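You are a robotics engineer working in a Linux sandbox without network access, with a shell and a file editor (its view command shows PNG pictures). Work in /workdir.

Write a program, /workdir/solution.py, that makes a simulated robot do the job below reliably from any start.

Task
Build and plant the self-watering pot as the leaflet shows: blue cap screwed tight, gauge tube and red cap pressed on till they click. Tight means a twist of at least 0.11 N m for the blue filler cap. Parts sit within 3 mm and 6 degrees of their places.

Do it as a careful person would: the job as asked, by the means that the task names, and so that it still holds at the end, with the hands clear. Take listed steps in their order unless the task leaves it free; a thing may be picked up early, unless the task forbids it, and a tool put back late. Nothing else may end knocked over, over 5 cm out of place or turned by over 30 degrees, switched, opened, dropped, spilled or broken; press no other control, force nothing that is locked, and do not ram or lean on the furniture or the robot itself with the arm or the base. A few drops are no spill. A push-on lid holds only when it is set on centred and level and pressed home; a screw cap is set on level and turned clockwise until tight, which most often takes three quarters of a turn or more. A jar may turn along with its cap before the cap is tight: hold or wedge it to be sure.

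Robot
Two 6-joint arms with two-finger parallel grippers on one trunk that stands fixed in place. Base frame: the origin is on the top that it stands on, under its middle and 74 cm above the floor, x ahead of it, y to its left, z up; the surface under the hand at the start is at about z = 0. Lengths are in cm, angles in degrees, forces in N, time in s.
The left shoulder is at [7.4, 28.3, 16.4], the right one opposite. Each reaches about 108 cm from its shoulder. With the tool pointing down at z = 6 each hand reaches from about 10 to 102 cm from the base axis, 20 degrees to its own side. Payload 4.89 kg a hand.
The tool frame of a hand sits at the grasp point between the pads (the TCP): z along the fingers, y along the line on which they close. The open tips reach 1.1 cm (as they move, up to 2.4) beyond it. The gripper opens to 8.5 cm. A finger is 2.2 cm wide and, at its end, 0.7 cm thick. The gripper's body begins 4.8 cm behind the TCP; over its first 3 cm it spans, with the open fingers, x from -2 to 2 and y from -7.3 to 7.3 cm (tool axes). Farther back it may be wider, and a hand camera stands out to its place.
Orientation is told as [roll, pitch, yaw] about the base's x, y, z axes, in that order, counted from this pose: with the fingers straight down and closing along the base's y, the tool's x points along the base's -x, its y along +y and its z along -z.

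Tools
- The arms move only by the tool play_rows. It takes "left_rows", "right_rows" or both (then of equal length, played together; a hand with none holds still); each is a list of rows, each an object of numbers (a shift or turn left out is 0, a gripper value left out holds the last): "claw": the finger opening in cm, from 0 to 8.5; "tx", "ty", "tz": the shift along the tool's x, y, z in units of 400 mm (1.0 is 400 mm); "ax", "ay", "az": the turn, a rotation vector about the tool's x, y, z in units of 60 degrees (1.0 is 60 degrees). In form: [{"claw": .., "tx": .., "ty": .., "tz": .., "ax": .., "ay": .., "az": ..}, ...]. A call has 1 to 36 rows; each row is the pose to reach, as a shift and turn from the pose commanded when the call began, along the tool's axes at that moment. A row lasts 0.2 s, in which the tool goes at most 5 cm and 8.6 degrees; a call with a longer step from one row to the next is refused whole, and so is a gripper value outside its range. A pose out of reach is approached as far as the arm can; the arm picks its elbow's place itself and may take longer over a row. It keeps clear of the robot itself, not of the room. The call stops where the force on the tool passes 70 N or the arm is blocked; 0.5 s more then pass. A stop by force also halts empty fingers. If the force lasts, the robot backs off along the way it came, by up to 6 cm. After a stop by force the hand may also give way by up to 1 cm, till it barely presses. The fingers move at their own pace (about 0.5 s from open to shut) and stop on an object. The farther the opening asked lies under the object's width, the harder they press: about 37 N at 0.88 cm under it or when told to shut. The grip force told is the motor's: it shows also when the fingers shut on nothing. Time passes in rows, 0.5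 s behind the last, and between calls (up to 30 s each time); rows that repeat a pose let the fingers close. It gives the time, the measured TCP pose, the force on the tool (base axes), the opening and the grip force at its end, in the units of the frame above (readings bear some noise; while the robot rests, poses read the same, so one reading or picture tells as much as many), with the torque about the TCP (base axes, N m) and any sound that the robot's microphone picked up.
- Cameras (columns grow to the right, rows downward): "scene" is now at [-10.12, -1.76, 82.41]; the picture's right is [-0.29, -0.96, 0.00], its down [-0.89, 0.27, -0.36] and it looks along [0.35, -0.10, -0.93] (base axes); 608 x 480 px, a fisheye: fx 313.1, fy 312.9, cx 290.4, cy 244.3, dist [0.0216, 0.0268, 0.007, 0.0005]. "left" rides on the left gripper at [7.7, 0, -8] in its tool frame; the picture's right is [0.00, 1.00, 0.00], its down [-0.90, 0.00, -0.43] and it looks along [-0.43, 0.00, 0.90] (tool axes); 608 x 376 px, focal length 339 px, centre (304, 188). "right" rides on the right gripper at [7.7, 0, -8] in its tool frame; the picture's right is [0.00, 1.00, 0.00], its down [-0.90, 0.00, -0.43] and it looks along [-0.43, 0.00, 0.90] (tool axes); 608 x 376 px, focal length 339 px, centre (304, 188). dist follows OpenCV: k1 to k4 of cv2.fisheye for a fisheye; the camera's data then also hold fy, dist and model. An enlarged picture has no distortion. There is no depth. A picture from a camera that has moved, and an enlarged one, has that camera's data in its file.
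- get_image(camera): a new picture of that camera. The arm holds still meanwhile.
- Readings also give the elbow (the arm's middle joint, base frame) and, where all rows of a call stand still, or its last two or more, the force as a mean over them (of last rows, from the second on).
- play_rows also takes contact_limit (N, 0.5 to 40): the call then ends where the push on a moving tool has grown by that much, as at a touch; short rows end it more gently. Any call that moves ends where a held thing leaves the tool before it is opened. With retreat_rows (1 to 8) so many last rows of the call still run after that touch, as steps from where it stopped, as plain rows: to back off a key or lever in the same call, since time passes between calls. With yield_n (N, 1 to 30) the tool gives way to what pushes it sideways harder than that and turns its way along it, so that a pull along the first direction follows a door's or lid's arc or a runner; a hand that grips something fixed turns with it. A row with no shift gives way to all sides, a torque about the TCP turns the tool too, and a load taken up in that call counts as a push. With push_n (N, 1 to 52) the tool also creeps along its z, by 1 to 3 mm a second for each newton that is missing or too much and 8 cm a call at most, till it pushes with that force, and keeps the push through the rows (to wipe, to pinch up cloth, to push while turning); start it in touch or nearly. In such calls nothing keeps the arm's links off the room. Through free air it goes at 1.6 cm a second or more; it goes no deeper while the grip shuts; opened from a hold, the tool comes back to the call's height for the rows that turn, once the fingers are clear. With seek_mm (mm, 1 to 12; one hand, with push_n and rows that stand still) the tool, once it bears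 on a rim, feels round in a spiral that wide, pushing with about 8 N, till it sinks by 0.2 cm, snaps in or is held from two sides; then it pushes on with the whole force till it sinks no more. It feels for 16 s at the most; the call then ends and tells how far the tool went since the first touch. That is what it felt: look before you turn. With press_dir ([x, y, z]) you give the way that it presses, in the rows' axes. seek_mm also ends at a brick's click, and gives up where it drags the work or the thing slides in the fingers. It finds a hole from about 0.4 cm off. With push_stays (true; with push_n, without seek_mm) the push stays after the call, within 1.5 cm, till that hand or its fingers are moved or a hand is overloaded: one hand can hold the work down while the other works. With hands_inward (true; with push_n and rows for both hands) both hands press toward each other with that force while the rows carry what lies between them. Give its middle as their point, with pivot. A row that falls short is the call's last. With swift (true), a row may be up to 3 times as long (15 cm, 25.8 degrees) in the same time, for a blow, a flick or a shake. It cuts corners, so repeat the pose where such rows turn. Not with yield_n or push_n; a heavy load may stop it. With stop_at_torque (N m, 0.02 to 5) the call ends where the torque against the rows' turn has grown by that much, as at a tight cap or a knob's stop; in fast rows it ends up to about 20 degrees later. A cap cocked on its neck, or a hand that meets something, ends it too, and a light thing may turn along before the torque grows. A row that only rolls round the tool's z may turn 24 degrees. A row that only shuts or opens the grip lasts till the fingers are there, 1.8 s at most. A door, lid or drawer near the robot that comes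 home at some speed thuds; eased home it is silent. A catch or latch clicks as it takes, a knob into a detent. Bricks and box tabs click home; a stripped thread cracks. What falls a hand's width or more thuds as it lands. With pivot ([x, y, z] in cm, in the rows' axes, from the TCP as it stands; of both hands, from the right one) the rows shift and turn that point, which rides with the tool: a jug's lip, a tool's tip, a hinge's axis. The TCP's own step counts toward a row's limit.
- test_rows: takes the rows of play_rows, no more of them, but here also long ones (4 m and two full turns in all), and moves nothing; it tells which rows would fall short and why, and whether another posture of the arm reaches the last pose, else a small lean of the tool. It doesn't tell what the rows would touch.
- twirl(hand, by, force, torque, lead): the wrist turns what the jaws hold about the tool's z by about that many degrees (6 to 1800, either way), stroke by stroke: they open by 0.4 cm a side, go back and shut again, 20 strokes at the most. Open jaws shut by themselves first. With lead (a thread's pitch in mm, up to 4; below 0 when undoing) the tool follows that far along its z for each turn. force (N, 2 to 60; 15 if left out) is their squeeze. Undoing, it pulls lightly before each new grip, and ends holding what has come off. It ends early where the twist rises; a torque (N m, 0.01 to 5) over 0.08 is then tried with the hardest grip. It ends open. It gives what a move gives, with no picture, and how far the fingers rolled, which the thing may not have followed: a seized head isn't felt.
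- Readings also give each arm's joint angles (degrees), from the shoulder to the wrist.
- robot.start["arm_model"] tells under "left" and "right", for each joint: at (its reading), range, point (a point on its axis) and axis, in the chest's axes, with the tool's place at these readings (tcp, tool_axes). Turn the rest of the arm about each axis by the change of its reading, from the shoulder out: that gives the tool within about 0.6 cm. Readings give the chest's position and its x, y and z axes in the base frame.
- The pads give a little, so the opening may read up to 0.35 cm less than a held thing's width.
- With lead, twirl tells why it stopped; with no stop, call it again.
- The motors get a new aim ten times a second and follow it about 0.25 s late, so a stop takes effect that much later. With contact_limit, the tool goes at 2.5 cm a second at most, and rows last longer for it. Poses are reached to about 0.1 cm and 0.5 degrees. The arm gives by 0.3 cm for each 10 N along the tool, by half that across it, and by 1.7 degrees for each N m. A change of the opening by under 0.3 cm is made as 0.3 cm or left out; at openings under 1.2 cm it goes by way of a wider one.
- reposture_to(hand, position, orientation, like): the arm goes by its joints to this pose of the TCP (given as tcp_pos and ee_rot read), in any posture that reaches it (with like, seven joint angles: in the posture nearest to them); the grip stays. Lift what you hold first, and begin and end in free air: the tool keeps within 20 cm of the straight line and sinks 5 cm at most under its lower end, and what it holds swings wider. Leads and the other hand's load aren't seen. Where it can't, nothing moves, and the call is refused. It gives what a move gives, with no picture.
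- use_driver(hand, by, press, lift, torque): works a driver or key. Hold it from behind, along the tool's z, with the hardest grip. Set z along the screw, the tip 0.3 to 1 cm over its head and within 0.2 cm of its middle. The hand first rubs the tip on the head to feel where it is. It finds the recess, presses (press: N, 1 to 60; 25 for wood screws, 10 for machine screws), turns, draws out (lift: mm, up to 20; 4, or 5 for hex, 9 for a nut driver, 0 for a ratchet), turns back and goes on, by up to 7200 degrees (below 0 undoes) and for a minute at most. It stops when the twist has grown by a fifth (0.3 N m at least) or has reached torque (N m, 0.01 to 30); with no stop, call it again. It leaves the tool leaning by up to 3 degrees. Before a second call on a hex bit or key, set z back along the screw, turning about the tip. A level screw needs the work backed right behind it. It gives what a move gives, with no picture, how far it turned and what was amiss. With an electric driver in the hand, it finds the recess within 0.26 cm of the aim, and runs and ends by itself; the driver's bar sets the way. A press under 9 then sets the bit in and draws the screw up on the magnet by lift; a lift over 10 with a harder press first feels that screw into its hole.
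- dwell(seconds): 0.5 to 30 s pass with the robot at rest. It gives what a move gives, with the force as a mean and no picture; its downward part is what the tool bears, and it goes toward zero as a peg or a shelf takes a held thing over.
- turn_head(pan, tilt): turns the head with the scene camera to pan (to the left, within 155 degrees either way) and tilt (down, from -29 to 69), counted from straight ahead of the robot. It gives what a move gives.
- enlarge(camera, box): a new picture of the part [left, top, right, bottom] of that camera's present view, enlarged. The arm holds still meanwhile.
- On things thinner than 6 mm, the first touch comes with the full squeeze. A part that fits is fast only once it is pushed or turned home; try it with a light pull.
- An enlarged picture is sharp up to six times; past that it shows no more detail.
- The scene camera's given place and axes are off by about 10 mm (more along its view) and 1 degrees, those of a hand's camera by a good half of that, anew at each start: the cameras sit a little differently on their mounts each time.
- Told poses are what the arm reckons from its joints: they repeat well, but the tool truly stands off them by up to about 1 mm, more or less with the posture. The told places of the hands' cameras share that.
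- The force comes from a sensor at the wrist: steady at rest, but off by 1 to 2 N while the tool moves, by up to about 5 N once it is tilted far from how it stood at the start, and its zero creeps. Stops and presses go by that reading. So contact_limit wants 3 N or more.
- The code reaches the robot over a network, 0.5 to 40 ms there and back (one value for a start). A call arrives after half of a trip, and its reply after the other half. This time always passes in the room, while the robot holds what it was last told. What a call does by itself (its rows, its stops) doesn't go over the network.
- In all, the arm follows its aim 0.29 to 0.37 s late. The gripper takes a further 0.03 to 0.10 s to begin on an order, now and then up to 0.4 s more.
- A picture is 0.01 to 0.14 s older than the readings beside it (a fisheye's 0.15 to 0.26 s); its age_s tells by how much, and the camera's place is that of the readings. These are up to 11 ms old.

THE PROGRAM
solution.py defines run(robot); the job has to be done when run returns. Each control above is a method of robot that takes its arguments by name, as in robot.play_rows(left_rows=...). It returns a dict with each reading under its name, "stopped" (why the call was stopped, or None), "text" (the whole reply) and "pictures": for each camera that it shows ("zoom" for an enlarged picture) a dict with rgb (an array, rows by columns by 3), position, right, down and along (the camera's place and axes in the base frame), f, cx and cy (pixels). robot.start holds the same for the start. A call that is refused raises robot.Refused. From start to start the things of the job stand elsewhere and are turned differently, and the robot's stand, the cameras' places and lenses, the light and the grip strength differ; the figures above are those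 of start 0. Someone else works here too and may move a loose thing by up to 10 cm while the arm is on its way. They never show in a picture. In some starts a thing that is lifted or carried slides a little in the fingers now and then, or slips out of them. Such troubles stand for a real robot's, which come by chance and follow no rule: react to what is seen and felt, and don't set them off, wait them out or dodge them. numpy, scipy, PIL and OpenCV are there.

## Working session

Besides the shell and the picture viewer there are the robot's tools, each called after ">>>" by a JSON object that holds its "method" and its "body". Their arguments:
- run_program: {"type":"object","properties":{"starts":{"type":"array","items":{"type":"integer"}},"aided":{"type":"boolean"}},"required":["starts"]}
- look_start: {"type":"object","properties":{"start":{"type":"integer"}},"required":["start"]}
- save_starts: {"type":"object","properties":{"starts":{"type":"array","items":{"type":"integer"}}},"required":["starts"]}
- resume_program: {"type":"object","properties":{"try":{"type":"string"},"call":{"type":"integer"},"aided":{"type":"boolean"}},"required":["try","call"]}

Start 0 reads:
time: 0.0
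left_tcp_pos: [60.27, 33.88, 26.98]
left_ee_rot: [0.0, -0.1, 0.0]
left_contact_force: [0.0, 0.0, 0.0]
left_moment: [0.0, 0.0, 0.0]
left_width: 8.51
left_grasp_force: 0.0
left_joint angles: [-5.6, 6.4, 0.0, 94.6, 101.0, 90.0, -5.6]
left_elbow: [10.8, 41.8, 58.6]
right_tcp_pos: [53.75, -16.11, 26.7]
right_ee_rot: [0.0, 0.0, 0.0]
right_contact_force: [0.0, 0.0, 0.0]
right_moment: [0.0, 0.0, 0.0]
right_width: 8.51
right_grasp_force: 0.1
right_joint angles: [14.2, 5.7, 0.0, 95.7, 101.4, 90.0, 14.2]
right_elbow: [9.9, -40.3, 58.71]
chest position: [0.0, -0.0, 16.41]
chest axes: [[1.0, 0.0, 0.0], [0.0, 1.0, 0.0], [0.0, 0.0, 1.0]]
head pan, tilt: [-16.7, 68.8]
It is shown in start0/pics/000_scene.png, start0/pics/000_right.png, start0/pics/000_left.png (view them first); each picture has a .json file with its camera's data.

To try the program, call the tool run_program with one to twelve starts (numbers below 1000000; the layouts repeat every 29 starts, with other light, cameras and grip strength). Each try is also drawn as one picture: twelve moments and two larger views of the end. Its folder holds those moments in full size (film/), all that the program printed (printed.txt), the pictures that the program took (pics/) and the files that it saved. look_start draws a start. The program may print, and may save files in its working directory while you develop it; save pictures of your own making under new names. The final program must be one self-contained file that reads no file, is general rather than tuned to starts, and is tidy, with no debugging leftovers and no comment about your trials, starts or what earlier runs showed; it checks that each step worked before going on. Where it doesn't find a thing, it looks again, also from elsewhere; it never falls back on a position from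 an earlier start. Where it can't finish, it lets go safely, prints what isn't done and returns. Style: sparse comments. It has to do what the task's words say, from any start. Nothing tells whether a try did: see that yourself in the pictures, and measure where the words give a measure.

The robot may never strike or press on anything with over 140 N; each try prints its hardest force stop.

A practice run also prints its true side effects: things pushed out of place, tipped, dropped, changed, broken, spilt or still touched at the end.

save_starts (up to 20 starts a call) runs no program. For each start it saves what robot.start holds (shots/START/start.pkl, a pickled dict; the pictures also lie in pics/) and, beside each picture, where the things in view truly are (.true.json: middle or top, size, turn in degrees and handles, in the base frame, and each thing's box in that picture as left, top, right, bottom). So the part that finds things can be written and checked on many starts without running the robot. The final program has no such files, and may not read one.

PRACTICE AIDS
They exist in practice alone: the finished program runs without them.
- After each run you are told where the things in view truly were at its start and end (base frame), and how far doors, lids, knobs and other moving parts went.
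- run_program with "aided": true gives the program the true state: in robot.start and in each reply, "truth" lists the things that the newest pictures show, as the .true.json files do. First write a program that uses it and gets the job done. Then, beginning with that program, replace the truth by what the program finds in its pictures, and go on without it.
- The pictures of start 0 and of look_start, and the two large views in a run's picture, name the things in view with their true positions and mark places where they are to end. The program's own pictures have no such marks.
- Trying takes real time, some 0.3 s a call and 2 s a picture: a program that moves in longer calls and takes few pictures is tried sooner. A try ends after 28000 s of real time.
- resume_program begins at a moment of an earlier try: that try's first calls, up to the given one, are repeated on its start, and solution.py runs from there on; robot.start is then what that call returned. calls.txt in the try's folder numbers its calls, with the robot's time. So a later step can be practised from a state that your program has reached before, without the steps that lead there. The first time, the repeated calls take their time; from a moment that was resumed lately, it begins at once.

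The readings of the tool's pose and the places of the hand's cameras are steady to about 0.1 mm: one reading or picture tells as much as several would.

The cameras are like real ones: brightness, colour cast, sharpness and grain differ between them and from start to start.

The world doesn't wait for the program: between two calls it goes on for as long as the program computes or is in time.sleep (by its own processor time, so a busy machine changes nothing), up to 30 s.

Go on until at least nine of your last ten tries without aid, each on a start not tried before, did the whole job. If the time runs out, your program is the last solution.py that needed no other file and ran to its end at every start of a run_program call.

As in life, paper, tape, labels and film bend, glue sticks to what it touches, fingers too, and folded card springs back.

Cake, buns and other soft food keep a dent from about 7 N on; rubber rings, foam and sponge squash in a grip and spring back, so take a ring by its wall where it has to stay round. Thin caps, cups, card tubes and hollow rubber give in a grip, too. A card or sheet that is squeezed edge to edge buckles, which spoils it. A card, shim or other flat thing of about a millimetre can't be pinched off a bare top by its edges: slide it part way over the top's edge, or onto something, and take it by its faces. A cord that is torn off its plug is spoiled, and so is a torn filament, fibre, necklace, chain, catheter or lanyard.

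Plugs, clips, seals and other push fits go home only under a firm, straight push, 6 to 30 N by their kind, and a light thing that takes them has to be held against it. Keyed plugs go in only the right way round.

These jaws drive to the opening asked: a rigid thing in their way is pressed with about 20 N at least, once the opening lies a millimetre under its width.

```bash
cd /workdir; ls -laR . | head -60; cat start0/pics/*.json; nproc; free -g; python3 --version
```

```text
.:
total 16
drwxr-xr-x  4 agent agent 4096 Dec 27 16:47 .
drwxr-xr-x 22 root  root  4096 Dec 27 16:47 ..
drwxr-xr-x  2 agent agent 4096 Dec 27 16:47 pics
drwxr-xr-x  3 agent agent 4096 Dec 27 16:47 start0

./pics:
total 8
drwxr-xr-x 2 agent agent 4096 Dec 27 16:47 .
drwxr-xr-x 4 agent agent 4096 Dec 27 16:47 ..

./start0:
total 12
drwxr-xr-x 3 agent agent 4096 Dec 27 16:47 .
drwxr-xr-x 4 agent agent 4096 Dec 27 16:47 ..
drwxr-xr-x 2 agent agent 4096 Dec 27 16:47 pics

./start0/pics:
total 1080
drwxr-xr-x 2 agent agent   4096 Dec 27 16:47 .
drwxr-xr-x 3 agent agent   4096 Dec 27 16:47 ..
-rw-r--r-- 1 agent agent    194 Jan  1  1970 000_left.json
-rw-r--r-- 1 agent agent 242510 Jan  1  1970 000_left.png
-rw-r--r-- 1 agent agent    192 Jan  1  1970 000_right.json
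-rw-r--r-- 1 agent agent 366555 Jan  1  1970 000_right.png
-rw-r--r-- 1 agent agent    269 Jan  1  1970 000_scene.json
-rw-r--r-- 1 agent agent 467202 Jan  1  1970 000_scene.png
{"position": [52.65, 33.86, 34.86], "right": [0.0008, 1.0, -0.0002], "down": [0.9025, -0.0006, 0.4308], "along": [0.4308, -0.0005, -0.9025], "f": 338.8, "cx": 304.0, "cy": 188.0, "age_s": 0.046}{"position": [46.05, -16.1, 34.68], "right": [0.0004, 1.0, -0.0001], "down": [0.9033, -0.0003, 0.429], "along": [0.429, -0.0002, -0.9033], "f": 338.8, "cx": 304.0, "cy": 188.0, "age_s": 0.046}{"position": [-10.12, -1.76, 82.41], "right": [-0.2867, -0.958, 0.0], "down": [-0.8929, 0.2672, -0.3624], "along": [0.3471, -0.1039, -0.932], "f": 313.1, "cx": 290.4, "cy": 244.3, "fy": 312.9, "dist": [0.0216, 0.0268, 0.007, 0.0005], "model": "fisheye", "age_s": 0.223}2
               total        used        free      shared  buff/cache   available
Mem:               3           0           3           0           0           3
Swap:              0           0           0
Python 3.13.15
```

View /workdir/start0/pics/000_scene.png

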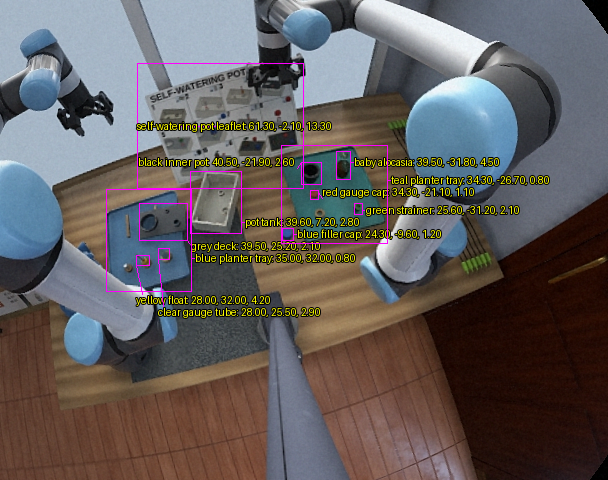

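View /workdir/start0/pics/000_right.png

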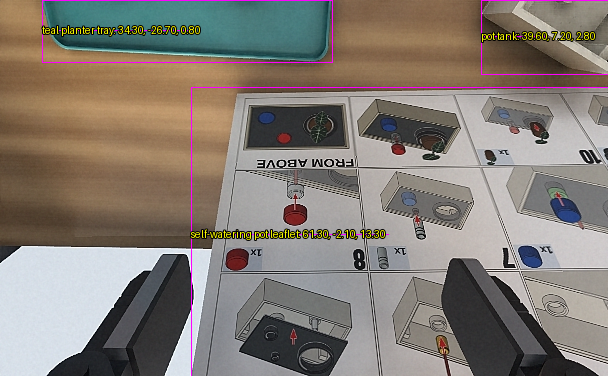

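View /workdir/start0/pics/000_left.png

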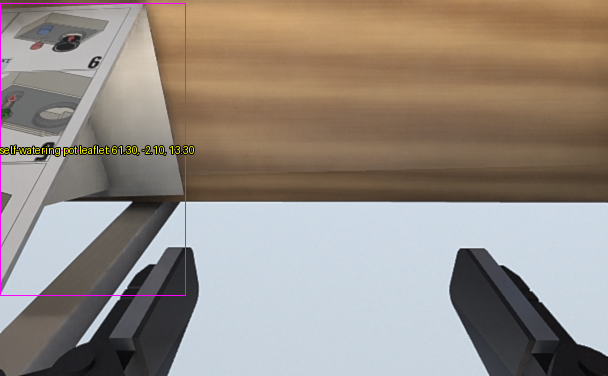

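>>> {"method": "save_starts", "body": {"starts": [0,1,2,3,4,5,6,7,8,9,10,11,12,13,14,15,16,17,18,19]}}

```text
shots/0: start.pkl, pics/000_scene.true.json, pics/000_right.true.json, pics/000_left.true.json
shots/1: start.pkl, pics/000_scene.true.json, pics/000_right.true.json, pics/000_left.true.json
shots/2: start.pkl, pics/000_scene.true.json, pics/000_right.true.json, pics/000_left.true.json
shots/3: start.pkl, pics/000_scene.true.json, pics/000_right.true.json, pics/000_left.true.json
shots/4: start.pkl, pics/000_scene.true.json, pics/000_right.true.json, pics/000_left.true.json
shots/5: start.pkl, pics/000_scene.true.json, pics/000_right.true.json, pics/000_left.true.json
shots/6: start.pkl, pics/000_scene.true.json, pics/000_right.true.json, pics/000_left.true.json
shots/7: start.pkl, pics/000_scene.true.json, pics/000_right.true.json, pics/000_left.true.json
shots/8: start.pkl, pics/000_scene.true.json, pics/000_right.true.json, pics/000_left.true.json
shots/9: start.pkl, pics/000_scene.true.json, pics/000_right.true.json, pics/000_left.true.json
shots/10: start.pkl, pics/000_scene.true.json, pics/000_right.true.json, pics/000_left.true.json
shots/11: start.pkl, pics/000_scene.true.json, pics/000_right.true.json, pics/000_left.true.json
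shots/12: start.pkl, pics/000_scene.true.json, pics/000_right.true.json, pics/000_left.true.json
shots/13: start.pkl, pics/000_scene.true.json, pics/000_right.true.json, pics/000_left.true.json
shots/14: start.pkl, pics/000_scene.true.json, pics/000_right.true.json, pics/000_left.true.json
shots/15: start.pkl, pics/000_scene.true.json, pics/000_right.true.json, pics/000_left.true.json
shots/16: start.pkl, pics/000_scene.true.json, pics/000_right.true.json, pics/000_left.true.json
shots/17: start.pkl, pics/000_scene.true.json, pics/000_right.true.json, pics/000_left.true.json
shots/18: start.pkl, pics/000_scene.true.json, pics/000_right.true.json, pics/000_left.true.json
shots/19: start.pkl, pics/000_scene.true.json, pics/000_right.true.json, pics/000_left.true.json
```

```bash
cd /workdir; ls -R shots | head -30; cat shots/0/pics/*scene*.true.json; python3 -c "
import pickle
d=pickle.load(open('shots/0/start.pkl','rb'))
for k,v in d.items():
    if k=='pictures':
        for c,p in v.items(): print(c,{a:(b if a!='rgb' else b.shape) for a,b in p.items()})
    else: print(k,':',v)
"; pip list 2>/dev/null
```

```text
shots:
0
1
10
11
12
13
14
15
16
17
18
19
2
3
4
5
6
7
8
9

shots/0:
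pics
start.pkl

shots/0/pics:
000_left.json
000_left.png
000_left.true.json
{"time_s": 0.0, "things": [{"name": "pot tank", "centre": [39.6, 7.2, 2.8], "size": [17.0, 10.5, 5.6], "yaw": 155.0, "tilt": 0, "foot_top_z": [0.0, 5.6], "box": [190, 171, 241, 233]}, {"name": "yellow float", "centre": [28.0, 32.0, 4.2], "size": [1.6, 1.6, 7.5], "yaw": -90.0, "tilt": 0, "foot_top_z": [0.4, 7.9], "box": [136, 255, 149, 265]}, {"name": "grey deck", "centre": [39.5, 25.2, 2.1], "size": [15.6, 9.1, 1.7], "yaw": -97.0, "tilt": 2, "foot_top_z": [1.0, 3.2], "box": [139, 203, 187, 240]}, {"name": "green strainer", "centre": [25.6, -31.2, 2.1], "size": [2.2, 2.2, 3.3], "yaw": 73.0, "tilt": 0, "foot_top_z": [0.4, 3.7], "box": [354, 203, 362, 214]}, {"name": "black inner pot", "centre": [40.5, -21.9, 2.6], "size": [5.6, 5.6, 4.3], "yaw": -92.0, "tilt": 0, "foot_top_z": [0.4, 4.7], "box": [301, 162, 321, 184]}, {"name": "baby alocasia", "centre": [39.5, -31.8, 4.5], "size": [4.1, 7.5, 8.2], "yaw": -92.0, "tilt": 0, "foot_top_z": [0.4, 8.6], "box": [336, 151, 350, 179]}, {"name": "blue filler cap", "centre": [24.3, -9.6, 1.2], "size": [3.0, 3.0, 2.3], "yaw": -23.0, "tilt": 0, "foot_top_z": [0.0, 2.3], "box": [282, 228, 293, 240]}, {"name": "clear gauge tube", "centre": [28.0, 25.5, 2.9], "size": [1.8, 1.8, 5.0], "yaw": -90.0, "tilt": 0, "foot_top_z": [0.4, 5.4], "box": [158, 248, 169, 259]}, {"name": "red gauge cap", "centre": [34.3, -21.1, 1.1], "size": [2.4, 2.4, 1.4], "yaw": -79.0, "tilt": 0, "foot_top_z": [0.4, 1.8], "box": [310, 190, 318, 199]}, {"name": "self-watering pot leaflet", "centre": [61.3, -2.1, 13.3], "size": [42.0, 19.3, 26.5], "yaw": -88.0, "tilt": 0, "foot_top_z": [0.0, 26.5], "box": [137, 63, 303, 188]}, {"name": "teal planter tray", "centre": [34.3, -26.7, 0.8], "size": [25.0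, 29.0, 1.6], "yaw": -92.0, "tilt": 0, "foot_top_z": [0.0, 1.6], "box": [281, 145, 387, 243]}, {"name": "blue planter tray", "centre": [35.0, 32.0, 0.8], "size": [25.0, 29.0, 1.6], "yaw": -90.0, "tilt": 0, "foot_top_z": [0.0, 1.6], "box": [106, 189, 191, 291]}]}stopped : None
text : time: 0.0
left_tcp_pos: [60.27, 33.88, 26.98]
left_ee_rot: [0.0, -0.1, 0.0]
left_contact_force: [0.0, 0.0, 0.0]
left_moment: [0.0, 0.0, 0.0]
left_width: 8.51
left_grasp_force: 0.0
left_joint angles: [-5.6, 6.4, 0.0, 94.6, 101.0, 90.0, -5.6]
left_elbow: [10.8, 41.8, 58.6]
right_tcp_pos: [53.75, -16.11, 26.7]
right_ee_rot: [0.0, 0.0, 0.0]
right_contact_force: [0.0, 0.0, 0.0]
right_moment: [0.0, 0.0, 0.0]
right_width: 8.51
right_grasp_force: 0.1
right_joint angles: [14.2, 5.7, 0.0, 95.7, 101.4, 90.0, 14.2]
right_elbow: [9.9, -40.3, 58.71]
chest position: [0.0, -0.0, 16.41]
chest axes: [[1.0, 0.0, 0.0], [0.0, 1.0, 0.0], [0.0, 0.0, 1.0]]
head pan, tilt: [-16.7, 68.8]
time : 0.0
left_tcp_pos : [60.27, 33.88, 26.98]
left_ee_rot : [0.0, -0.1, 0.0]
left_contact_force : [0.0, 0.0, 0.0]
left_moment : [0.0, 0.0, 0.0]
left_width : 8.51
left_grasp_force : 0.0
left_joint angles : [-5.6, 6.4, 0.0, 94.6, 101.0, 90.0, -5.6]
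left_elbow : [10.8, 41.8, 58.6]
right_tcp_pos : [53.75, -16.11, 26.7]
right_ee_rot : [0.0, 0.0, 0.0]
right_contact_force : [0.0, 0.0, 0.0]
right_moment : [0.0, 0.0, 0.0]
right_width : 8.51
right_grasp_force : 0.1
right_joint angles : [14.2, 5.7, 0.0, 95.7, 101.4, 90.0, 14.2]
right_elbow : [9.9, -40.3, 58.71]
chest position : [0.0, -0.0, 16.41]
chest axes : [[1.0, 0.0, 0.0], [0.0, 1.0, 0.0], [0.0, 0.0, 1.0]]
head pan, tilt : [-16.7, 68.8]
scene {'position': array([-10.12,  -1.76,  82.41]), 'right': array([-0.2867, -0.958 ,  0.    ]), 'down': array([-0.8929,  0.2672, -0.3624]), 'along': array([ 0.3471, -0.1039, -0.932 ]), 'f': 313.1, 'cx': 290.4, 'cy': 244.3, 'fy': 312.9, 'dist': array([0.0216, 0.0268, 0.007 , 0.0005]), 'model': 'fisheye', 'age_s': 0.223, 'rgb': (480, 608, 3)}
right {'position': array([ 46.05, -16.1 ,  34.68]), 'right': array([ 4.e-04,  1.e+00, -1.e-04]), 'down': array([ 9.033e-01, -3.000e-04,  4.290e-01]), 'along': array([ 4.290e-01, -2.000e-04, -9.033e-01]), 'f': 338.8, 'cx': 304.0, 'cy': 188.0, 'age_s': 0.046, 'rgb': (376, 608, 3)}
left {'position': array([52.65, 33.86, 34.86]), 'right': array([ 8.e-04,  1.e+00, -2.e-04]), 'down': array([ 9.025e-01, -6.000e-04,  4.308e-01]), 'along': array([ 4.308e-01, -5.000e-04, -9.025e-01]), 'f': 338.8, 'cx': 304.0, 'cy': 188.0, 'age_s': 0.046, 'rgb': (376, 608, 3)}
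arm_model : {'left': {'at': [-5.63, 6.37, 0.0, 94.59, 101.01, 89.96, -5.6], 'range': [[-170.0, 170.0], [-95.0, 112.0], [0.0, 0.0], [2.0, 164.0], [-66.0, 273.0], [-170.0, 170.0], [-175.0, 175.0]], 'point': [[6.0, 42.0, 0.0], [7.35, 28.27, 0.0], [7.35, 28.27, 0.0], [10.76, 41.77, 42.24], [49.06, 45.54, 34.79], [50.31, 32.9, 34.79], [60.27, 33.87, 24.8]], 'axis': [[0.0, 0.0, -1.0], [-0.098, 0.9952, 0.0], [0.0, 0.0, 0.0], [-0.098, 0.9952, 0.0], [0.098, -0.9952, 0.0], [0.9952, 0.098, 0.0009], [-0.001, 0.0006, 1.0]], 'slides': [False, False, False, False, False, False, False], 'tcp': [60.28, 33.87, 10.59], 'tool_axes': [[-1.0, -0.0004, -0.001], [-0.0004, 1.0, -0.0006], [0.001, -0.0006, -1.0]]}, 'right': {'at': [14.21, 5.73, 0.0, 95.72, 101.41, 90.01, 14.17], 'range': [[-170.0, 170.0], [-95.0, 112.0], [0.0, 0.0], [2.0, 164.0], [-66.0, 273.0], [-170.0, 170.0], [-175.0, 175.0]], 'point': [[6.0, -42.0, 0.0], [2.61, -28.62, 0.0], [2.61, -28.62, 0.0], [9.94, -40.28, 42.29], [47.18, -30.85, 34.51], [44.07, -18.54, 34.51], [53.75, -16.09, 24.5]], 'axis': [[0.0, 0.0, 1.0], [-0.2455, 0.9694, 0.0], [0.0, 0.0, 0.0], [-0.2455, 0.9694, 0.0], [0.2455, -0.9694, 0.0], [-0.9694, -0.2455, 0.0007], [-0.0006, -0.0004, -1.0]], 'slides': [False, False, False, False, False, False, False], 'tcp': [53.74, -16.09, 10.3], 'tool_axes': [[-1.0, -0.0007, 0.0006], [-0.0007, 1.0, -0.0004], [-0.0006, -0.0004, -1.0]]}}
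```

>>> {"method": "save_starts", "body": {"starts": [20,21,22,23,24,25,26,27,28,29,30,31,32,33,34,35,36,37,38,39]}}

```text
shots/20: start.pkl, pics/000_scene.true.json, pics/000_right.true.json, pics/000_left.true.json
shots/21: start.pkl, pics/000_scene.true.json, pics/000_right.true.json, pics/000_left.true.json
shots/22: start.pkl, pics/000_scene.true.json, pics/000_right.true.json, pics/000_left.true.json
shots/23: start.pkl, pics/000_scene.true.json, pics/000_right.true.json, pics/000_left.true.json
shots/24: start.pkl, pics/000_scene.true.json, pics/000_right.true.json, pics/000_left.true.json
shots/25: start.pkl, pics/000_scene.true.json, pics/000_right.true.json, pics/000_left.true.json
shots/26: start.pkl, pics/000_scene.true.json, pics/000_right.true.json, pics/000_left.true.json
shots/27: start.pkl, pics/000_scene.true.json, pics/000_right.true.json, pics/000_left.true.json
shots/28: start.pkl, pics/000_scene.true.json, pics/000_right.true.json, pics/000_left.true.json
shots/29: start.pkl, pics/000_scene.true.json, pics/000_right.true.json, pics/000_left.true.json
shots/30: start.pkl, pics/000_scene.true.json, pics/000_right.true.json, pics/000_left.true.json
shots/31: start.pkl, pics/000_scene.true.json, pics/000_right.true.json, pics/000_left.true.json
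shots/32: start.pkl, pics/000_scene.true.json, pics/000_right.true.json, pics/000_left.true.json
shots/33: start.pkl, pics/000_scene.true.json, pics/000_right.true.json, pics/000_left.true.json
shots/34: start.pkl, pics/000_scene.true.json, pics/000_right.true.json, pics/000_left.true.json
shots/35: start.pkl, pics/000_scene.true.json, pics/000_right.true.json, pics/000_left.true.json
shots/36: start.pkl, pics/000_scene.true.json, pics/000_right.true.json, pics/000_left.true.json
shots/37: start.pkl, pics/000_scene.true.json, pics/000_right.true.json, pics/000_left.true.json
shots/38: start.pkl, pics/000_scene.true.json, pics/000_right.true.json, pics/000_left.true.json
shots/39: start.pkl, pics/000_scene.true.json, pics/000_right.true.json, pics/000_left.true.json
```

```bash
cd /workdir; python3 -c "
import json,pickle
for s in range(0,20):
    t=json.load(open(f'shots/{s}/pics/000_scene.true.json'))
    d=pickle.load(open(f'shots/{s}/start.pkl','rb'))
    print('---',s,d['left_tcp_pos'],d['right_tcp_pos'],d['head pan, tilt'],d['pictures']['scene']['position'])
    for o in t['things']: print('   ',o['name'],o['centre'],o['size'],o['yaw'],o['tilt'],o['foot_top_z'])
"; python3 -c "import cv2,scipy,numpy,PIL;print(cv2.__version__,scipy.__version__,numpy.__version__,PIL.__version__)"; python3 -c "import torch"; python3 -c "import sklearn"; python3 -c "import matplotlib"; which gcc g++ cc clang
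```

```text
--- 0 [60.27, 33.88, 26.98] [53.75, -16.11, 26.7] [-16.7, 68.8] [-10.12  -1.76  82.41]
    pot tank [39.6, 7.2, 2.8] [17.0, 10.5, 5.6] 155.0 0 [0.0, 5.6]
    yellow float [28.0, 32.0, 4.2] [1.6, 1.6, 7.5] -90.0 0 [0.4, 7.9]
    grey deck [39.5, 25.2, 2.1] [15.6, 9.1, 1.7] -97.0 2 [1.0, 3.2]
    green strainer [25.6, -31.2, 2.1] [2.2, 2.2, 3.3] 73.0 0 [0.4, 3.7]
    black inner pot [40.5, -21.9, 2.6] [5.6, 5.6, 4.3] -92.0 0 [0.4, 4.7]
    baby alocasia [39.5, -31.8, 4.5] [4.1, 7.5, 8.2] -92.0 0 [0.4, 8.6]
    blue filler cap [24.3, -9.6, 1.2] [3.0, 3.0, 2.3] -23.0 0 [0.0, 2.3]
    clear gauge tube [28.0, 25.5, 2.9] [1.8, 1.8, 5.0] -90.0 0 [0.4, 5.4]
    red gauge cap [34.3, -21.1, 1.1] [2.4, 2.4, 1.4] -79.0 0 [0.4, 1.8]
    self-watering pot leaflet [61.3, -2.1, 13.3] [42.0, 19.3, 26.5] -88.0 0 [0.0, 26.5]
    teal planter tray [34.3, -26.7, 0.8] [25.0, 29.0, 1.6] -92.0 0 [0.0, 1.6]
    blue planter tray [35.0, 32.0, 0.8] [25.0, 29.0, 1.6] -90.0 0 [0.0, 1.6]
--- 1 [53.43, 16.9, 34.28] [57.01, -32.82, 31.91] [-15.9, 60.1] [-8.88 -2.02 83.43]
    pot tank [29.4, -0.5, 2.8] [17.0, 10.5, 5.6] -120.0 0 [0.0, 5.6]
    yellow float [23.0, 32.0, 4.2] [1.6, 1.6, 7.5] -90.0 0 [0.4, 7.9]
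    grey deck [34.9, 24.9, 2.1] [15.6, 9.1, 1.7] 40.0 2 [1.0, 3.2]
    green strainer [28.5, -39.4, 1.7] [2.2, 2.2, 3.3] -143.0 0 [0.0, 3.3]
    black inner pot [36.0, -21.0, 2.6] [5.6, 5.6, 4.3] -90.0 0 [0.4, 4.7]
    baby alocasia [35.3, -31.0, 4.5] [4.1, 7.5, 8.2] -90.0 0 [0.4, 8.6]
    clear gauge tube [23.0, 25.5, 2.9] [1.8, 1.8, 5.0] -90.0 0 [0.4, 5.4]
    red gauge cap [29.9, -22.9, 1.1] [2.4, 2.4, 1.4] 128.0 0 [0.4, 1.8]
    self-watering pot leaflet [55.5, 3.0, 13.3] [42.0, 19.3, 26.5] -90.0 0 [0.0, 26.5]
    tube plug [49.3, -57.0, 0.7] [1.4, 1.4, 3.8] 90.0 90 [0.0, 1.4]
    tube plug [49.3, -58.9, 0.7] [1.4, 1.4, 3.8] 90.0 90 [0.0, 1.4]
    teal planter tray [30.0, -26.0, 0.8] [25.0, 29.0, 1.6] -90.0 0 [0.0, 1.6]
    tube plug [49.3, -60.8, 0.7] [1.4, 1.4, 3.8] 90.0 90 [0.0, 1.4]
    tube plug [49.3, -62.7, 0.7] [1.4, 1.4, 3.8] 90.0 90 [0.0, 1.4]
    blue planter tray [30.0, 32.0, 0.8] [25.0, 29.0, 1.6] -90.0 0 [0.0, 1.6]
--- 2 [51.92, 21.14, 30.63] [59.65, -24.9, 33.85] [-3.6, 53.6] [-7.77 -0.53 84.32]
    pot tank [38.1, -2.2, 2.8] [17.0, 10.5, 5.6] -95.0 0 [0.0, 5.6]
    grey deck [40.3, 26.2, 2.1] [15.6, 9.1, 1.7] -40.0 2 [1.0, 3.2]
    green strainer [26.1, -9.7, 1.7] [2.2, 2.2, 3.3] -32.0 0 [0.0, 3.3]
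    black inner pot [41.0, -21.0, 2.6] [5.6, 5.6, 4.3] -90.0 0 [0.4, 4.7]
    baby alocasia [40.3, -31.0, 4.5] [4.1, 7.5, 8.2] -90.0 0 [0.4, 8.6]
    blue filler cap [27.6, -24.6, 1.6] [3.0, 3.0, 2.3] -105.0 0 [0.4, 2.7]
    clear gauge tube [28.0, 25.5, 2.9] [1.8, 1.8, 5.0] -90.0 0 [0.4, 5.4]
    red gauge cap [32.8, -45.0, 0.7] [2.4, 2.4, 1.4] 83.0 0 [0.0, 1.4]
    self-watering pot leaflet [60.5, 3.0, 13.3] [42.0, 19.3, 26.5] -90.0 0 [0.0, 26.5]
    blue planter tray [35.0, 32.0, 0.8] [25.0, 29.0, 1.6] -90.0 0 [0.0, 1.6]
    teal planter tray [35.0, -26.0, 0.8] [25.0, 29.0, 1.6] -90.0 0 [0.0, 1.6]
--- 3 [47.75, 29.42, 33.6] [55.13, -10.64, 28.79] [22.4, 68.8] [-10.32   2.33  82.41]
    pot tank [36.6, 1.8, 2.8] [17.0, 10.5, 5.6] -97.0 0 [0.0, 5.6]
    grey deck [32.3, 32.9, 1.8] [15.6, 9.1, 1.7] -101.0 6 [0.4, 3.2]
    green strainer [22.0, -10.2, 1.7] [2.2, 2.2, 3.3] 119.0 0 [0.0, 3.3]
    black inner pot [35.0, -21.8, 2.6] [5.6, 5.6, 4.3] -91.0 0 [0.4, 4.7]
    baby alocasia [34.1, -31.8, 4.5] [4.1, 7.5, 8.2] -91.0 0 [0.4, 8.6]
    blue filler cap [26.5, -36.0, 1.6] [3.0, 3.0, 2.3] 35.0 0 [0.4, 2.7]
    red gauge cap [26.9, -9.5, 0.7] [2.4, 2.4, 1.4] -31.0 0 [0.0, 1.4]
    self-watering pot leaflet [55.5, 3.0, 13.3] [42.0, 19.3, 26.5] -90.0 0 [0.0, 26.5]
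    blue planter tray [30.0, 32.0, 0.8] [25.0, 29.0, 1.6] -90.0 0 [0.0, 1.6]
    teal planter tray [28.9, -26.6, 0.8] [25.0, 29.0, 1.6] -91.0 0 [0.0, 1.6]
--- 4 [55.63, 33.58, 31.09] [52.73, -19.09, 29.73] [28.7, 68.8] [-10.61   2.94  82.41]
    pot tank [36.8, 3.5, 2.8] [17.0, 10.5, 5.6] 56.0 0 [0.0, 5.6]
    grey deck [41.0, 34.9, 2.1] [15.6, 9.1, 1.7] 38.0 1 [1.1, 3.1]
    green strainer [32.4, -20.9, 2.1] [2.2, 2.2, 3.3] 14.0 0 [0.4, 3.7]
    black inner pot [40.3, -20.5, 2.6] [5.6, 5.6, 4.3] -93.0 0 [0.4, 4.7]
    baby alocasia [39.1, -30.5, 4.5] [4.1, 7.5, 8.2] -93.0 0 [0.4, 8.6]
    blue filler cap [31.2, -15.8, 1.6] [3.0, 3.0, 2.3] 32.0 0 [0.4, 2.7]
    red gauge cap [31.9, -32.5, 1.1] [2.4, 2.4, 1.4] 133.0 0 [0.4, 1.8]
    self-watering pot leaflet [60.8, 3.6, 13.3] [42.0, 19.3, 26.5] -91.0 0 [0.0, 26.5]
    teal planter tray [34.1, -25.2, 0.8] [25.0, 29.0, 1.6] -93.0 0 [0.0, 1.6]
    blue planter tray [35.0, 32.0, 0.8] [25.0, 29.0, 1.6] -90.0 0 [0.0, 1.6]
--- 5 [51.42, 22.39, 35.62] [52.1, -20.81, 34.8] [6.4, 67.4] [-9.7   0.71 82.55]
    pot tank [28.7, -0.1, 2.8] [17.0, 10.5, 5.6] 73.0 0 [0.0, 5.6]
    grey deck [41.7, 34.2, 2.1] [15.6, 9.1, 1.7] -170.0 5 [0.4, 3.8]
    green strainer [33.3, -16.4, 2.1] [2.2, 2.2, 3.3] 65.0 0 [0.4, 3.7]
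    black inner pot [41.0, -21.0, 2.6] [5.6, 5.6, 4.3] -90.0 0 [0.4, 4.7]
    baby alocasia [40.3, -31.0, 4.5] [4.1, 7.5, 8.2] -90.0 0 [0.4, 8.6]
    blue filler cap [24.7, -33.5, 1.6] [3.0, 3.0, 2.3] -31.0 0 [0.4, 2.7]
    red gauge cap [27.5, -39.8, 0.7] [2.4, 2.4, 1.4] -168.0 0 [0.0, 1.4]
    self-watering pot leaflet [60.5, 3.0, 13.3] [42.0, 19.3, 26.5] -90.0 0 [0.0, 26.5]
    teal planter tray [35.0, -26.0, 0.8] [25.0, 29.0, 1.6] -90.0 0 [0.0, 1.6]
    blue planter tray [35.0, 32.0, 0.8] [25.0, 29.0, 1.6] -90.0 0 [0.0, 1.6]
--- 6 [60.43, 31.45, 29.92] [52.65, -19.38, 27.87] [-16.5, 68.8] [-10.11  -1.74  82.41]
    pot tank [39.9, 2.4, 2.8] [17.0, 10.5, 5.6] -63.0 0 [0.0, 5.6]
    yellow float [28.0, 32.0, 4.2] [1.6, 1.6, 7.5] -90.0 0 [0.4, 7.9]
    grey deck [37.7, 36.8, 2.1] [15.6, 9.1, 1.7] 69.0 2 [1.0, 3.1]
    green strainer [32.3, -31.6, 2.1] [2.2, 2.2, 3.3] -144.0 0 [0.4, 3.7]
    black inner pot [40.5, -20.9, 2.6] [5.6, 5.6, 4.3] -89.0 0 [0.4, 4.7]
    baby alocasia [40.0, -30.9, 4.5] [4.1, 7.5, 8.2] -89.0 0 [0.4, 8.6]
    blue filler cap [24.7, -36.8, 1.6] [3.0, 3.0, 2.3] 44.0 0 [0.4, 2.7]
    clear gauge tube [28.0, 25.5, 2.9] [1.8, 1.8, 5.0] -90.0 0 [0.4, 5.4]
    red gauge cap [34.0, -21.5, 1.1] [2.4, 2.4, 1.4] -139.0 0 [0.4, 1.8]
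    self-watering pot leaflet [61.3, 2.9, 13.3] [42.0, 19.3, 26.5] -90.0 0 [0.0, 26.5]
    teal planter tray [34.6, -25.9, 0.8] [25.0, 29.0, 1.6] -89.0 0 [0.0, 1.6]
    blue planter tray [35.0, 32.0, 0.8] [25.0, 29.0, 1.6] -90.0 0 [0.0, 1.6]
--- 7 [48.16, 28.88, 35.73] [52.45, -19.89, 29.59] [-19.6, 51.0] [-7.95 -2.87 84.71]
    pot tank [25.5, 0.8, 2.8] [17.0, 10.5, 5.6] 130.0 0 [0.0, 5.6]
    yellow float [23.0, 32.0, 4.2] [1.6, 1.6, 7.5] -90.0 0 [0.4, 7.9]
    grey deck [37.5, 27.0, 2.1] [15.6, 9.1, 1.7] 96.0 6 [0.4, 3.8]
    green strainer [24.6, -20.5, 2.1] [2.2, 2.2, 3.3] 80.0 0 [0.4, 3.7]
    black inner pot [34.4, -19.8, 2.6] [5.6, 5.6, 4.3] -88.0 0 [0.4, 4.7]
    baby alocasia [34.0, -29.8, 4.5] [4.1, 7.5, 8.2] -88.0 0 [0.4, 8.6]
    blue filler cap [27.0, -29.4, 1.6] [3.0, 3.0, 2.3] -167.0 0 [0.4, 2.7]
    clear gauge tube [23.0, 25.5, 2.9] [1.8, 1.8, 5.0] -90.0 0 [0.4, 5.4]
    red gauge cap [27.0, -25.0, 1.1] [2.4, 2.4, 1.4] -98.0 0 [0.4, 1.8]
    self-watering pot leaflet [56.0, 4.8, 13.3] [42.0, 19.3, 26.5] -89.0 0 [0.0, 26.5]
    teal planter tray [28.5, -25.0, 0.8] [25.0, 29.0, 1.6] -88.0 0 [0.0, 1.6]
    blue planter tray [30.0, 32.0, 0.8] [25.0, 29.0, 1.6] -90.0 0 [0.0, 1.6]
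--- 8 [52.37, 20.13, 34.78] [54.25, -14.23, 27.86] [7.2, 52.9] [-7.73  1.05 84.43]
    pot tank [37.0, 8.0, 2.8] [17.0, 10.5, 5.6] 95.0 0 [0.0, 5.6]
    grey deck [49.5, 34.1, 2.3] [15.6, 9.1, 1.7] 12.0 10 [0.0, 4.5]
    green strainer [32.9, -30.9, 2.1] [2.2, 2.2, 3.3] -96.0 0 [0.4, 3.7]
    black inner pot [41.0, -21.0, 2.6] [5.6, 5.6, 4.3] -90.0 0 [0.4, 4.7]
    baby alocasia [40.3, -31.0, 4.5] [4.1, 7.5, 8.2] -90.0 0 [0.4, 8.6]
    blue filler cap [27.6, -45.8, 1.2] [3.0, 3.0, 2.3] 114.0 0 [0.0, 2.3]
    clear gauge tube [28.0, 25.5, 2.9] [1.8, 1.8, 5.0] -90.0 0 [0.4, 5.4]
    red gauge cap [24.3, -36.5, 1.1] [2.4, 2.4, 1.4] -70.0 0 [0.4, 1.8]
    self-watering pot leaflet [60.5, 3.0, 13.3] [42.0, 19.3, 26.5] -90.0 0 [0.0, 26.5]
    teal planter tray [35.0, -26.0, 0.8] [25.0, 29.0, 1.6] -90.0 0 [0.0, 1.6]
    blue planter tray [35.0, 32.0, 0.8] [25.0, 29.0, 1.6] -90.0 0 [0.0, 1.6]
--- 9 [61.9, 34.08, 25.99] [62.68, -24.39, 32.33] [-22.7, 63.3] [-9.57 -2.68 83.03]
    pot tank [32.0, 4.2, 2.8] [17.0, 10.5, 5.6] -130.0 0 [0.0, 5.6]
    yellow float [28.0, 32.0, 4.2] [1.6, 1.6, 7.5] -90.0 0 [0.4, 7.9]
    grey deck [41.1, 36.7, 2.1] [15.6, 9.1, 1.7] 158.0 1 [1.1, 3.1]
    black inner pot [41.0, -21.0, 2.6] [5.6, 5.6, 4.3] -90.0 0 [0.4, 4.7]
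    baby alocasia [40.3, -31.0, 4.5] [4.1, 7.5, 8.2] -90.0 0 [0.4, 8.6]
    clear gauge tube [28.0, 25.5, 2.9] [1.8, 1.8, 5.0] -90.0 0 [0.4, 5.4]
    self-watering pot leaflet [60.5, 3.0, 13.3] [42.0, 19.3, 26.5] -90.0 0 [0.0, 26.5]
    blue planter tray [35.0, 32.0, 0.8] [25.0, 29.0, 1.6] -90.0 0 [0.0, 1.6]
    teal planter tray [35.0, -26.0, 0.8] [25.0, 29.0, 1.6] -90.0 0 [0.0, 1.6]
--- 10 [46.7, 8.47, 35.54] [65.31, -42.02, 31.35] [24.4, 61.0] [-9.38  3.   83.32]
    pot tank [35.5, -5.3, 2.8] [17.0, 10.5, 5.6] -38.0 0 [0.0, 5.6]
    grey deck [39.2, 31.1, 2.0] [15.6, 9.1, 1.7] 167.0 7 [0.4, 3.6]
    green strainer [28.2, -33.0, 2.1] [2.2, 2.2, 3.3] 163.0 0 [0.4, 3.7]
    black inner pot [41.0, -26.0, 2.6] [5.6, 5.6, 4.3] -90.0 0 [0.4, 4.7]
    baby alocasia [40.3, -36.0, 4.5] [4.1, 7.5, 8.2] -90.0 0 [0.4, 8.6]
    blue filler cap [34.5, -26.4, 1.6] [3.0, 3.0, 2.3] 104.0 0 [0.4, 2.7]
    self-watering pot leaflet [60.7, -6.2, 13.3] [42.0, 19.3, 26.5] -89.0 0 [0.0, 26.5]
    tube plug [54.3, -62.0, 0.7] [1.4, 1.4, 3.8] 90.0 90 [0.0, 1.4]
    tube plug [54.3, -63.9, 0.7] [1.4, 1.4, 3.8] 90.0 90 [0.0, 1.4]
    blue planter tray [35.0, 27.0, 0.8] [25.0, 29.0, 1.6] -90.0 0 [0.0, 1.6]
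    teal planter tray [35.0, -31.0, 0.8] [25.0, 29.0, 1.6] -90.0 0 [0.0, 1.6]
--- 11 [58.23, 24.75, 30.99] [60.78, -28.62, 33.34] [18.0, 53.7] [-8.16  2.55 84.32]
    pot tank [36.2, 2.4, 2.8] [17.0, 10.5, 5.6] -141.0 0 [0.0, 5.6]
    grey deck [39.4, 31.2, 2.0] [15.6, 9.1, 1.7] -46.0 5 [0.4, 3.6]
    green strainer [27.8, -17.5, 1.7] [2.2, 2.2, 3.3] -105.0 0 [0.0, 3.3]
    black inner pot [41.0, -26.0, 2.6] [5.6, 5.6, 4.3] -90.0 0 [0.4, 4.7]
    baby alocasia [40.3, -36.0, 4.5] [4.1, 7.5, 8.2] -90.0 0 [0.4, 8.6]
    blue filler cap [33.2, -40.0, 1.6] [3.0, 3.0, 2.3] -151.0 0 [0.4, 2.7]
    red gauge cap [25.3, -38.4, 1.1] [2.4, 2.4, 1.4] 25.0 0 [0.4, 1.8]
    self-watering pot leaflet [61.2, 2.4, 13.3] [42.0, 19.3, 26.5] -88.0 0 [0.0, 26.5]
    blue planter tray [35.0, 27.0, 0.8] [25.0, 29.0, 1.6] -90.0 0 [0.0, 1.6]
    teal planter tray [35.0, -31.0, 0.8] [25.0, 29.0, 1.6] -90.0 0 [0.0, 1.6]
--- 12 [59.74, 24.78, 27.09] [50.28, -24.95, 33.77] [-23.5, 44.6] [-7.53 -3.69 85.7 ]
    pot tank [31.8, 0.0, 2.8] [17.0, 10.5, 5.6] 57.0 0 [0.0, 5.6]
    yellow float [28.0, 32.0, 4.2] [1.6, 1.6, 7.5] -90.0 0 [0.4, 7.9]
    grey deck [44.4, 36.9, 2.2] [15.6, 9.1, 1.7] -175.0 1 [1.2, 3.2]
    green strainer [23.1, -34.8, 2.1] [2.2, 2.2, 3.3] -166.0 0 [0.4, 3.7]
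    black inner pot [41.0, -21.0, 2.6] [5.6, 5.6, 4.3] -90.0 0 [0.4, 4.7]
    baby alocasia [40.3, -31.0, 4.5] [4.1, 7.5, 8.2] -90.0 0 [0.4, 8.6]
    blue filler cap [29.9, -43.2, 1.2] [3.0, 3.0, 2.3] -113.0 0 [0.0, 2.3]
    clear gauge tube [28.0, 25.5, 2.9] [1.8, 1.8, 5.0] -90.0 0 [0.4, 5.4]
    red gauge cap [34.3, -19.9, 1.1] [2.4, 2.4, 1.4] 83.0 0 [0.4, 1.8]
    self-watering pot leaflet [60.9, 3.2, 13.3] [42.0, 19.3, 26.5] -91.0 0 [0.0, 26.5]
    teal planter tray [35.0, -26.0, 0.8] [25.0, 29.0, 1.6] -90.0 0 [0.0, 1.6]
    blue planter tray [35.0, 32.0, 0.8] [25.0, 29.0, 1.6] -90.0 0 [0.0, 1.6]
--- 13 [62.81, 32.38, 30.91] [53.6, -16.75, 25.32] [-5.9, 54.4] [-7.89 -0.84 84.21]
    pot tank [38.1, 6.7, 2.8] [17.0, 10.5, 5.6] 61.0 0 [0.0, 5.6]
    grey deck [50.0, 35.3, 2.2] [15.6, 9.1, 1.7] -1.0 10 [0.0, 4.4]
    green strainer [24.6, -9.8, 1.7] [2.2, 2.2, 3.3] -41.0 0 [0.0, 3.3]
    black inner pot [41.0, -21.0, 2.6] [5.6, 5.6, 4.3] -90.0 0 [0.4, 4.7]
    baby alocasia [40.3, -31.0, 4.5] [4.1, 7.5, 8.2] -90.0 0 [0.4, 8.6]
    blue filler cap [34.2, -23.9, 1.6] [3.0, 3.0, 2.3] 161.0 0 [0.4, 2.7]
    clear gauge tube [28.0, 25.5, 2.9] [1.8, 1.8, 5.0] -90.0 0 [0.4, 5.4]
    red gauge cap [26.2, -16.4, 1.1] [2.4, 2.4, 1.4] 33.0 0 [0.4, 1.8]
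    self-watering pot leaflet [60.7, 1.5, 13.3] [42.0, 19.3, 26.5] -90.0 0 [0.0, 26.5]
    teal planter tray [35.0, -26.0, 0.8] [25.0, 29.0, 1.6] -90.0 0 [0.0, 1.6]
    blue planter tray [35.0, 32.0, 0.8] [25.0, 29.0, 1.6] -90.0 0 [0.0, 1.6]
--- 14 [51.12, 23.08, 28.96] [57.25, -22.52, 30.11] [-7.5, 62.4] [-8.9  -0.94 83.03]
    pot tank [34.7, 4.3, 2.8] [17.0, 10.5, 5.6] -18.0 0 [0.0, 5.6]
    grey deck [44.4, 35.8, 2.2] [15.6, 9.1, 1.7] -156.0 1 [1.2, 3.2]
    green strainer [32.8, -18.4, 2.1] [2.2, 2.2, 3.3] -38.0 0 [0.4, 3.7]
    black inner pot [41.0, -21.0, 2.6] [5.6, 5.6, 4.3] -90.0 0 [0.4, 4.7]
    baby alocasia [40.3, -31.0, 4.5] [4.1, 7.5, 8.2] -90.0 0 [0.4, 8.6]
    blue filler cap [23.5, -36.7, 1.6] [3.0, 3.0, 2.3] -104.0 0 [0.4, 2.7]
    clear gauge tube [28.0, 25.5, 2.9] [1.8, 1.8, 5.0] -90.0 0 [0.4, 5.4]
    red gauge cap [30.5, -9.2, 0.7] [2.4, 2.4, 1.4] -73.0 0 [0.0, 1.4]
    self-watering pot leaflet [61.1, 0.8, 13.3] [42.0, 19.3, 26.5] -91.0 0 [0.0, 26.5]
    blue planter tray [35.0, 32.0, 0.8] [25.0, 29.0, 1.6] -90.0 0 [0.0, 1.6]
    teal planter tray [35.0, -26.0, 0.8] [25.0, 29.0, 1.6] -90.0 0 [0.0, 1.6]
--- 15 [61.46, 35.28, 29.33] [51.22, -22.87, 34.69] [-14.9, 51.1] [-7.75 -2.2  84.69]
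    pot tank [38.6, -1.4, 2.8] [17.0, 10.5, 5.6] 120.0 0 [0.0, 5.6]
    yellow float [28.0, 32.0, 4.2] [1.6, 1.6, 7.5] -90.0 0 [0.4, 7.9]
    grey deck [38.0, 23.0, 2.2] [15.6, 9.1, 1.7] 107.0 2 [1.1, 3.2]
    green strainer [30.2, -16.1, 2.1] [2.2, 2.2, 3.3] -80.0 0 [0.4, 3.7]
    black inner pot [41.0, -21.0, 2.6] [5.6, 5.6, 4.3] -90.0 0 [0.4, 4.7]
    baby alocasia [40.3, -31.0, 4.5] [4.1, 7.5, 8.2] -90.0 0 [0.4, 8.6]
    blue filler cap [25.8, -8.6, 1.2] [3.0, 3.0, 2.3] 130.0 0 [0.0, 2.3]
    clear gauge tube [28.0, 25.5, 2.9] [1.8, 1.8, 5.0] -90.0 0 [0.4, 5.4]
    red gauge cap [31.0, -30.9, 1.1] [2.4, 2.4, 1.4] -108.0 0 [0.4, 1.8]
    self-watering pot leaflet [60.8, 0.6, 13.3] [42.0, 19.3, 26.5] -90.0 0 [0.0, 26.5]
    teal planter tray [35.0, -26.0, 0.8] [25.0, 29.0, 1.6] -90.0 0 [0.0, 1.6]
    blue planter tray [35.0, 32.0, 0.8] [25.0, 29.0, 1.6] -90.0 0 [0.0, 1.6]
--- 16 [63.86, 26.72, 31.86] [52.79, -19.17, 27.54] [-13.7, 64.9] [-9.47 -1.59 82.84]
    pot tank [29.8, 0.4, 2.8] [17.0, 10.5, 5.6] 7.0 0 [0.0, 5.6]
    yellow float [28.0, 32.0, 4.2] [1.6, 1.6, 7.5] -90.0 0 [0.4, 7.9]
    grey deck [47.5, 34.4, 2.2] [15.6, 9.1, 1.7] -58.0 1 [1.2, 3.2]
    green strainer [34.3, -16.4, 2.1] [2.2, 2.2, 3.3] 81.0 0 [0.4, 3.7]
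    black inner pot [41.0, -21.0, 2.6] [5.6, 5.6, 4.3] -90.0 0 [0.4, 4.7]
    baby alocasia [40.3, -31.0, 4.5] [4.1, 7.5, 8.2] -90.0 0 [0.4, 8.6]
    blue filler cap [29.6, -44.8, 1.2] [3.0, 3.0, 2.3] 14.0 0 [0.0, 2.3]
    clear gauge tube [28.0, 25.5, 2.9] [1.8, 1.8, 5.0] -90.0 0 [0.4, 5.4]
    red gauge cap [26.3, -10.4, 0.7] [2.4, 2.4, 1.4] 21.0 0 [0.0, 1.4]
    self-watering pot leaflet [60.5, 3.0, 13.3] [42.0, 19.3, 26.5] -90.0 0 [0.0, 26.5]
    teal planter tray [35.0, -26.0, 0.8] [25.0, 29.0, 1.6] -90.0 0 [0.0, 1.6]
    blue planter tray [35.0, 32.0, 0.8] [25.0, 29.0, 1.6] -90.0 0 [0.0, 1.6]
--- 17 [54.72, 12.36, 31.11] [54.46, -28.58, 34.45] [8.1, 61.1] [-8.8   1.02 83.31]
    pot tank [24.7, 0.4, 2.8] [17.0, 10.5, 5.6] 96.0 0 [0.0, 5.6]
    grey deck [42.6, 33.4, 2.2] [15.6, 9.1, 1.7] 177.0 1 [1.2, 3.3]
    black inner pot [36.0, -21.0, 2.6] [5.6, 5.6, 4.3] -90.0 0 [0.4, 4.7]
    baby alocasia [35.3, -31.0, 4.5] [4.1, 7.5, 8.2] -90.0 0 [0.4, 8.6]
    blue filler cap [28.2, -15.3, 1.6] [3.0, 3.0, 2.3] -137.0 0 [0.4, 2.7]
    red gauge cap [29.9, -25.1, 1.1] [2.4, 2.4, 1.4] 9.0 0 [0.4, 1.8]
    self-watering pot leaflet [56.4, 3.5, 13.3] [42.0, 19.3, 26.5] -91.0 0 [0.0, 26.5]
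    teal planter tray [30.0, -26.0, 0.8] [25.0, 29.0, 1.6] -90.0 0 [0.0, 1.6]
    blue planter tray [29.7, 30.7, 0.8] [25.0, 29.0, 1.6] -89.0 0 [0.0, 1.6]
    tube plug [49.3, -57.0, 0.7] [1.4, 1.4, 3.8] 90.0 90 [0.0, 1.4]
--- 18 [56.8, 31.85, 26.08] [53.17, -17.92, 35.35] [13.3, 47.8] [-7.32  2.05 85.2 ]
    pot tank [37.6, 5.6, 2.8] [17.0, 10.5, 5.6] -3.0 0 [0.0, 5.6]
    grey deck [40.1, 26.3, 2.1] [15.6, 9.1, 1.7] -90.0 2 [1.0, 3.1]
    green strainer [33.5, -9.3, 1.7] [2.2, 2.2, 3.3] -93.0 0 [0.0, 3.3]
    black inner pot [41.0, -21.0, 2.6] [5.6, 5.6, 4.3] -90.0 0 [0.4, 4.7]
    baby alocasia [40.3, -31.0, 4.5] [4.1, 7.5, 8.2] -90.0 0 [0.4, 8.6]
    blue filler cap [31.8, -15.6, 1.6] [3.0, 3.0, 2.3] 99.0 0 [0.4, 2.7]
    red gauge cap [23.0, -34.1, 1.1] [2.4, 2.4, 1.4] 75.0 0 [0.4, 1.8]
    self-watering pot leaflet [61.3, 0.0, 13.3] [42.0, 19.3, 26.5] -88.0 0 [0.0, 26.5]
    blue planter tray [34.8, 31.7, 0.8] [25.0, 29.0, 1.6] -91.0 0 [0.0, 1.6]
    teal planter tray [35.0, -26.0, 0.8] [25.0, 29.0, 1.6] -90.0 0 [0.0, 1.6]
--- 19 [55.8, 32.75, 26.97] [55.47, -24.92, 28.93] [5.6, 46.2] [-6.97  0.89 85.44]
    pot tank [34.4, -1.7, 2.8] [17.0, 10.5, 5.6] 168.0 0 [0.0, 5.6]
    grey deck [43.0, 38.8, 2.3] [15.6, 9.1, 1.7] 169.0 0 [1.4, 3.1]
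    green strainer [29.1, -11.7, 1.7] [2.2, 2.2, 3.3] 126.0 0 [0.0, 3.3]
    black inner pot [41.0, -21.0, 2.6] [5.6, 5.6, 4.3] -90.0 0 [0.4, 4.7]
    baby alocasia [40.3, -31.0, 4.5] [4.1, 7.5, 8.2] -90.0 0 [0.4, 8.6]
    blue filler cap [31.2, -26.9, 1.6] [3.0, 3.0, 2.3] 59.0 0 [0.4, 2.7]
    clear gauge tube [28.0, 25.5, 2.9] [1.8, 1.8, 5.0] -90.0 0 [0.4, 5.4]
    red gauge cap [26.0, -45.6, 0.7] [2.4, 2.4, 1.4] -75.0 0 [0.0, 1.4]
    blue planter tray [35.0, 32.0, 0.8] [25.0, 29.0, 1.6] -90.0 0 [0.0, 1.6]
    self-watering pot leaflet [61.1, 1.4, 13.3] [42.0, 19.3, 26.5] -89.0 0 [0.0, 26.5]
    teal planter tray [35.0, -26.0, 0.8] [25.0, 29.0, 1.6] -90.0 0 [0.0, 1.6]
    tube plug [54.3, -57.0, 0.7] [1.4, 1.4, 3.8] 90.0 90 [0.0, 1.4]
4.12.0 1.16.1 2.3.5 12.3.0Traceback (most recent call last):
  File "<string>", line 1, in <module>
    import torch
ModuleNotFoundError: No module named 'torch'
Traceback (most recent call last):
  File "<string>", line 1, in <module>
    import sklearn
ModuleNotFoundError: No module named 'sklearn'
Traceback (most recent call last):
  File "<string>", line 1, in <module>
    import matplotlib
ModuleNotFoundError: No module named 'matplotlib'
which: no gcc in (/usr/local/sbin:/usr/local/bin:/usr/sbin:/usr/bin:/sbin:/bin)
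which: no g++ in (/usr/local/sbin:/usr/local/bin:/usr/sbin:/usr/bin:/sbin:/bin)
which: no cc in (/usr/local/sbin:/usr/local/bin:/usr/sbin:/usr/bin:/sbin:/bin)
which: no clang in (/usr/local/sbin:/usr/local/bin:/usr/sbin:/usr/bin:/sbin:/bin)
```

```bash
cd /workdir; cat > solution.py <<'EOF'
import numpy as np
def run(robot):
    r = robot.enlarge(camera="scene", box=[135, 60, 305, 190])
    print(r["text"]); print({k: v for k, v in r["pictures"]["zoom"].items() if k != "rgb"}, r["pictures"]["zoom"]["rgb"].shape)
    r = robot.enlarge(camera="scene", box=[100, 180, 200, 280])
    r = robot.enlarge(camera="scene", box=[170, 160, 260, 240])
    r = robot.enlarge(camera="scene", box=[280, 140, 390, 245])
    r = robot.play_rows(right_rows=[{"ty": -0.1*i} for i in range(1, 6)])
    print(r["text"]); print(r.keys()); print(r["pictures"].keys())
    r = robot.turn_head(pan=0, tilt=45)
    print(r["text"])
    r = robot.get_image(camera="scene")
    print(r["text"])
    r = robot.enlarge(camera="scene", box=[210, 160, 380, 290])
EOF
```

```text
(no output)
```

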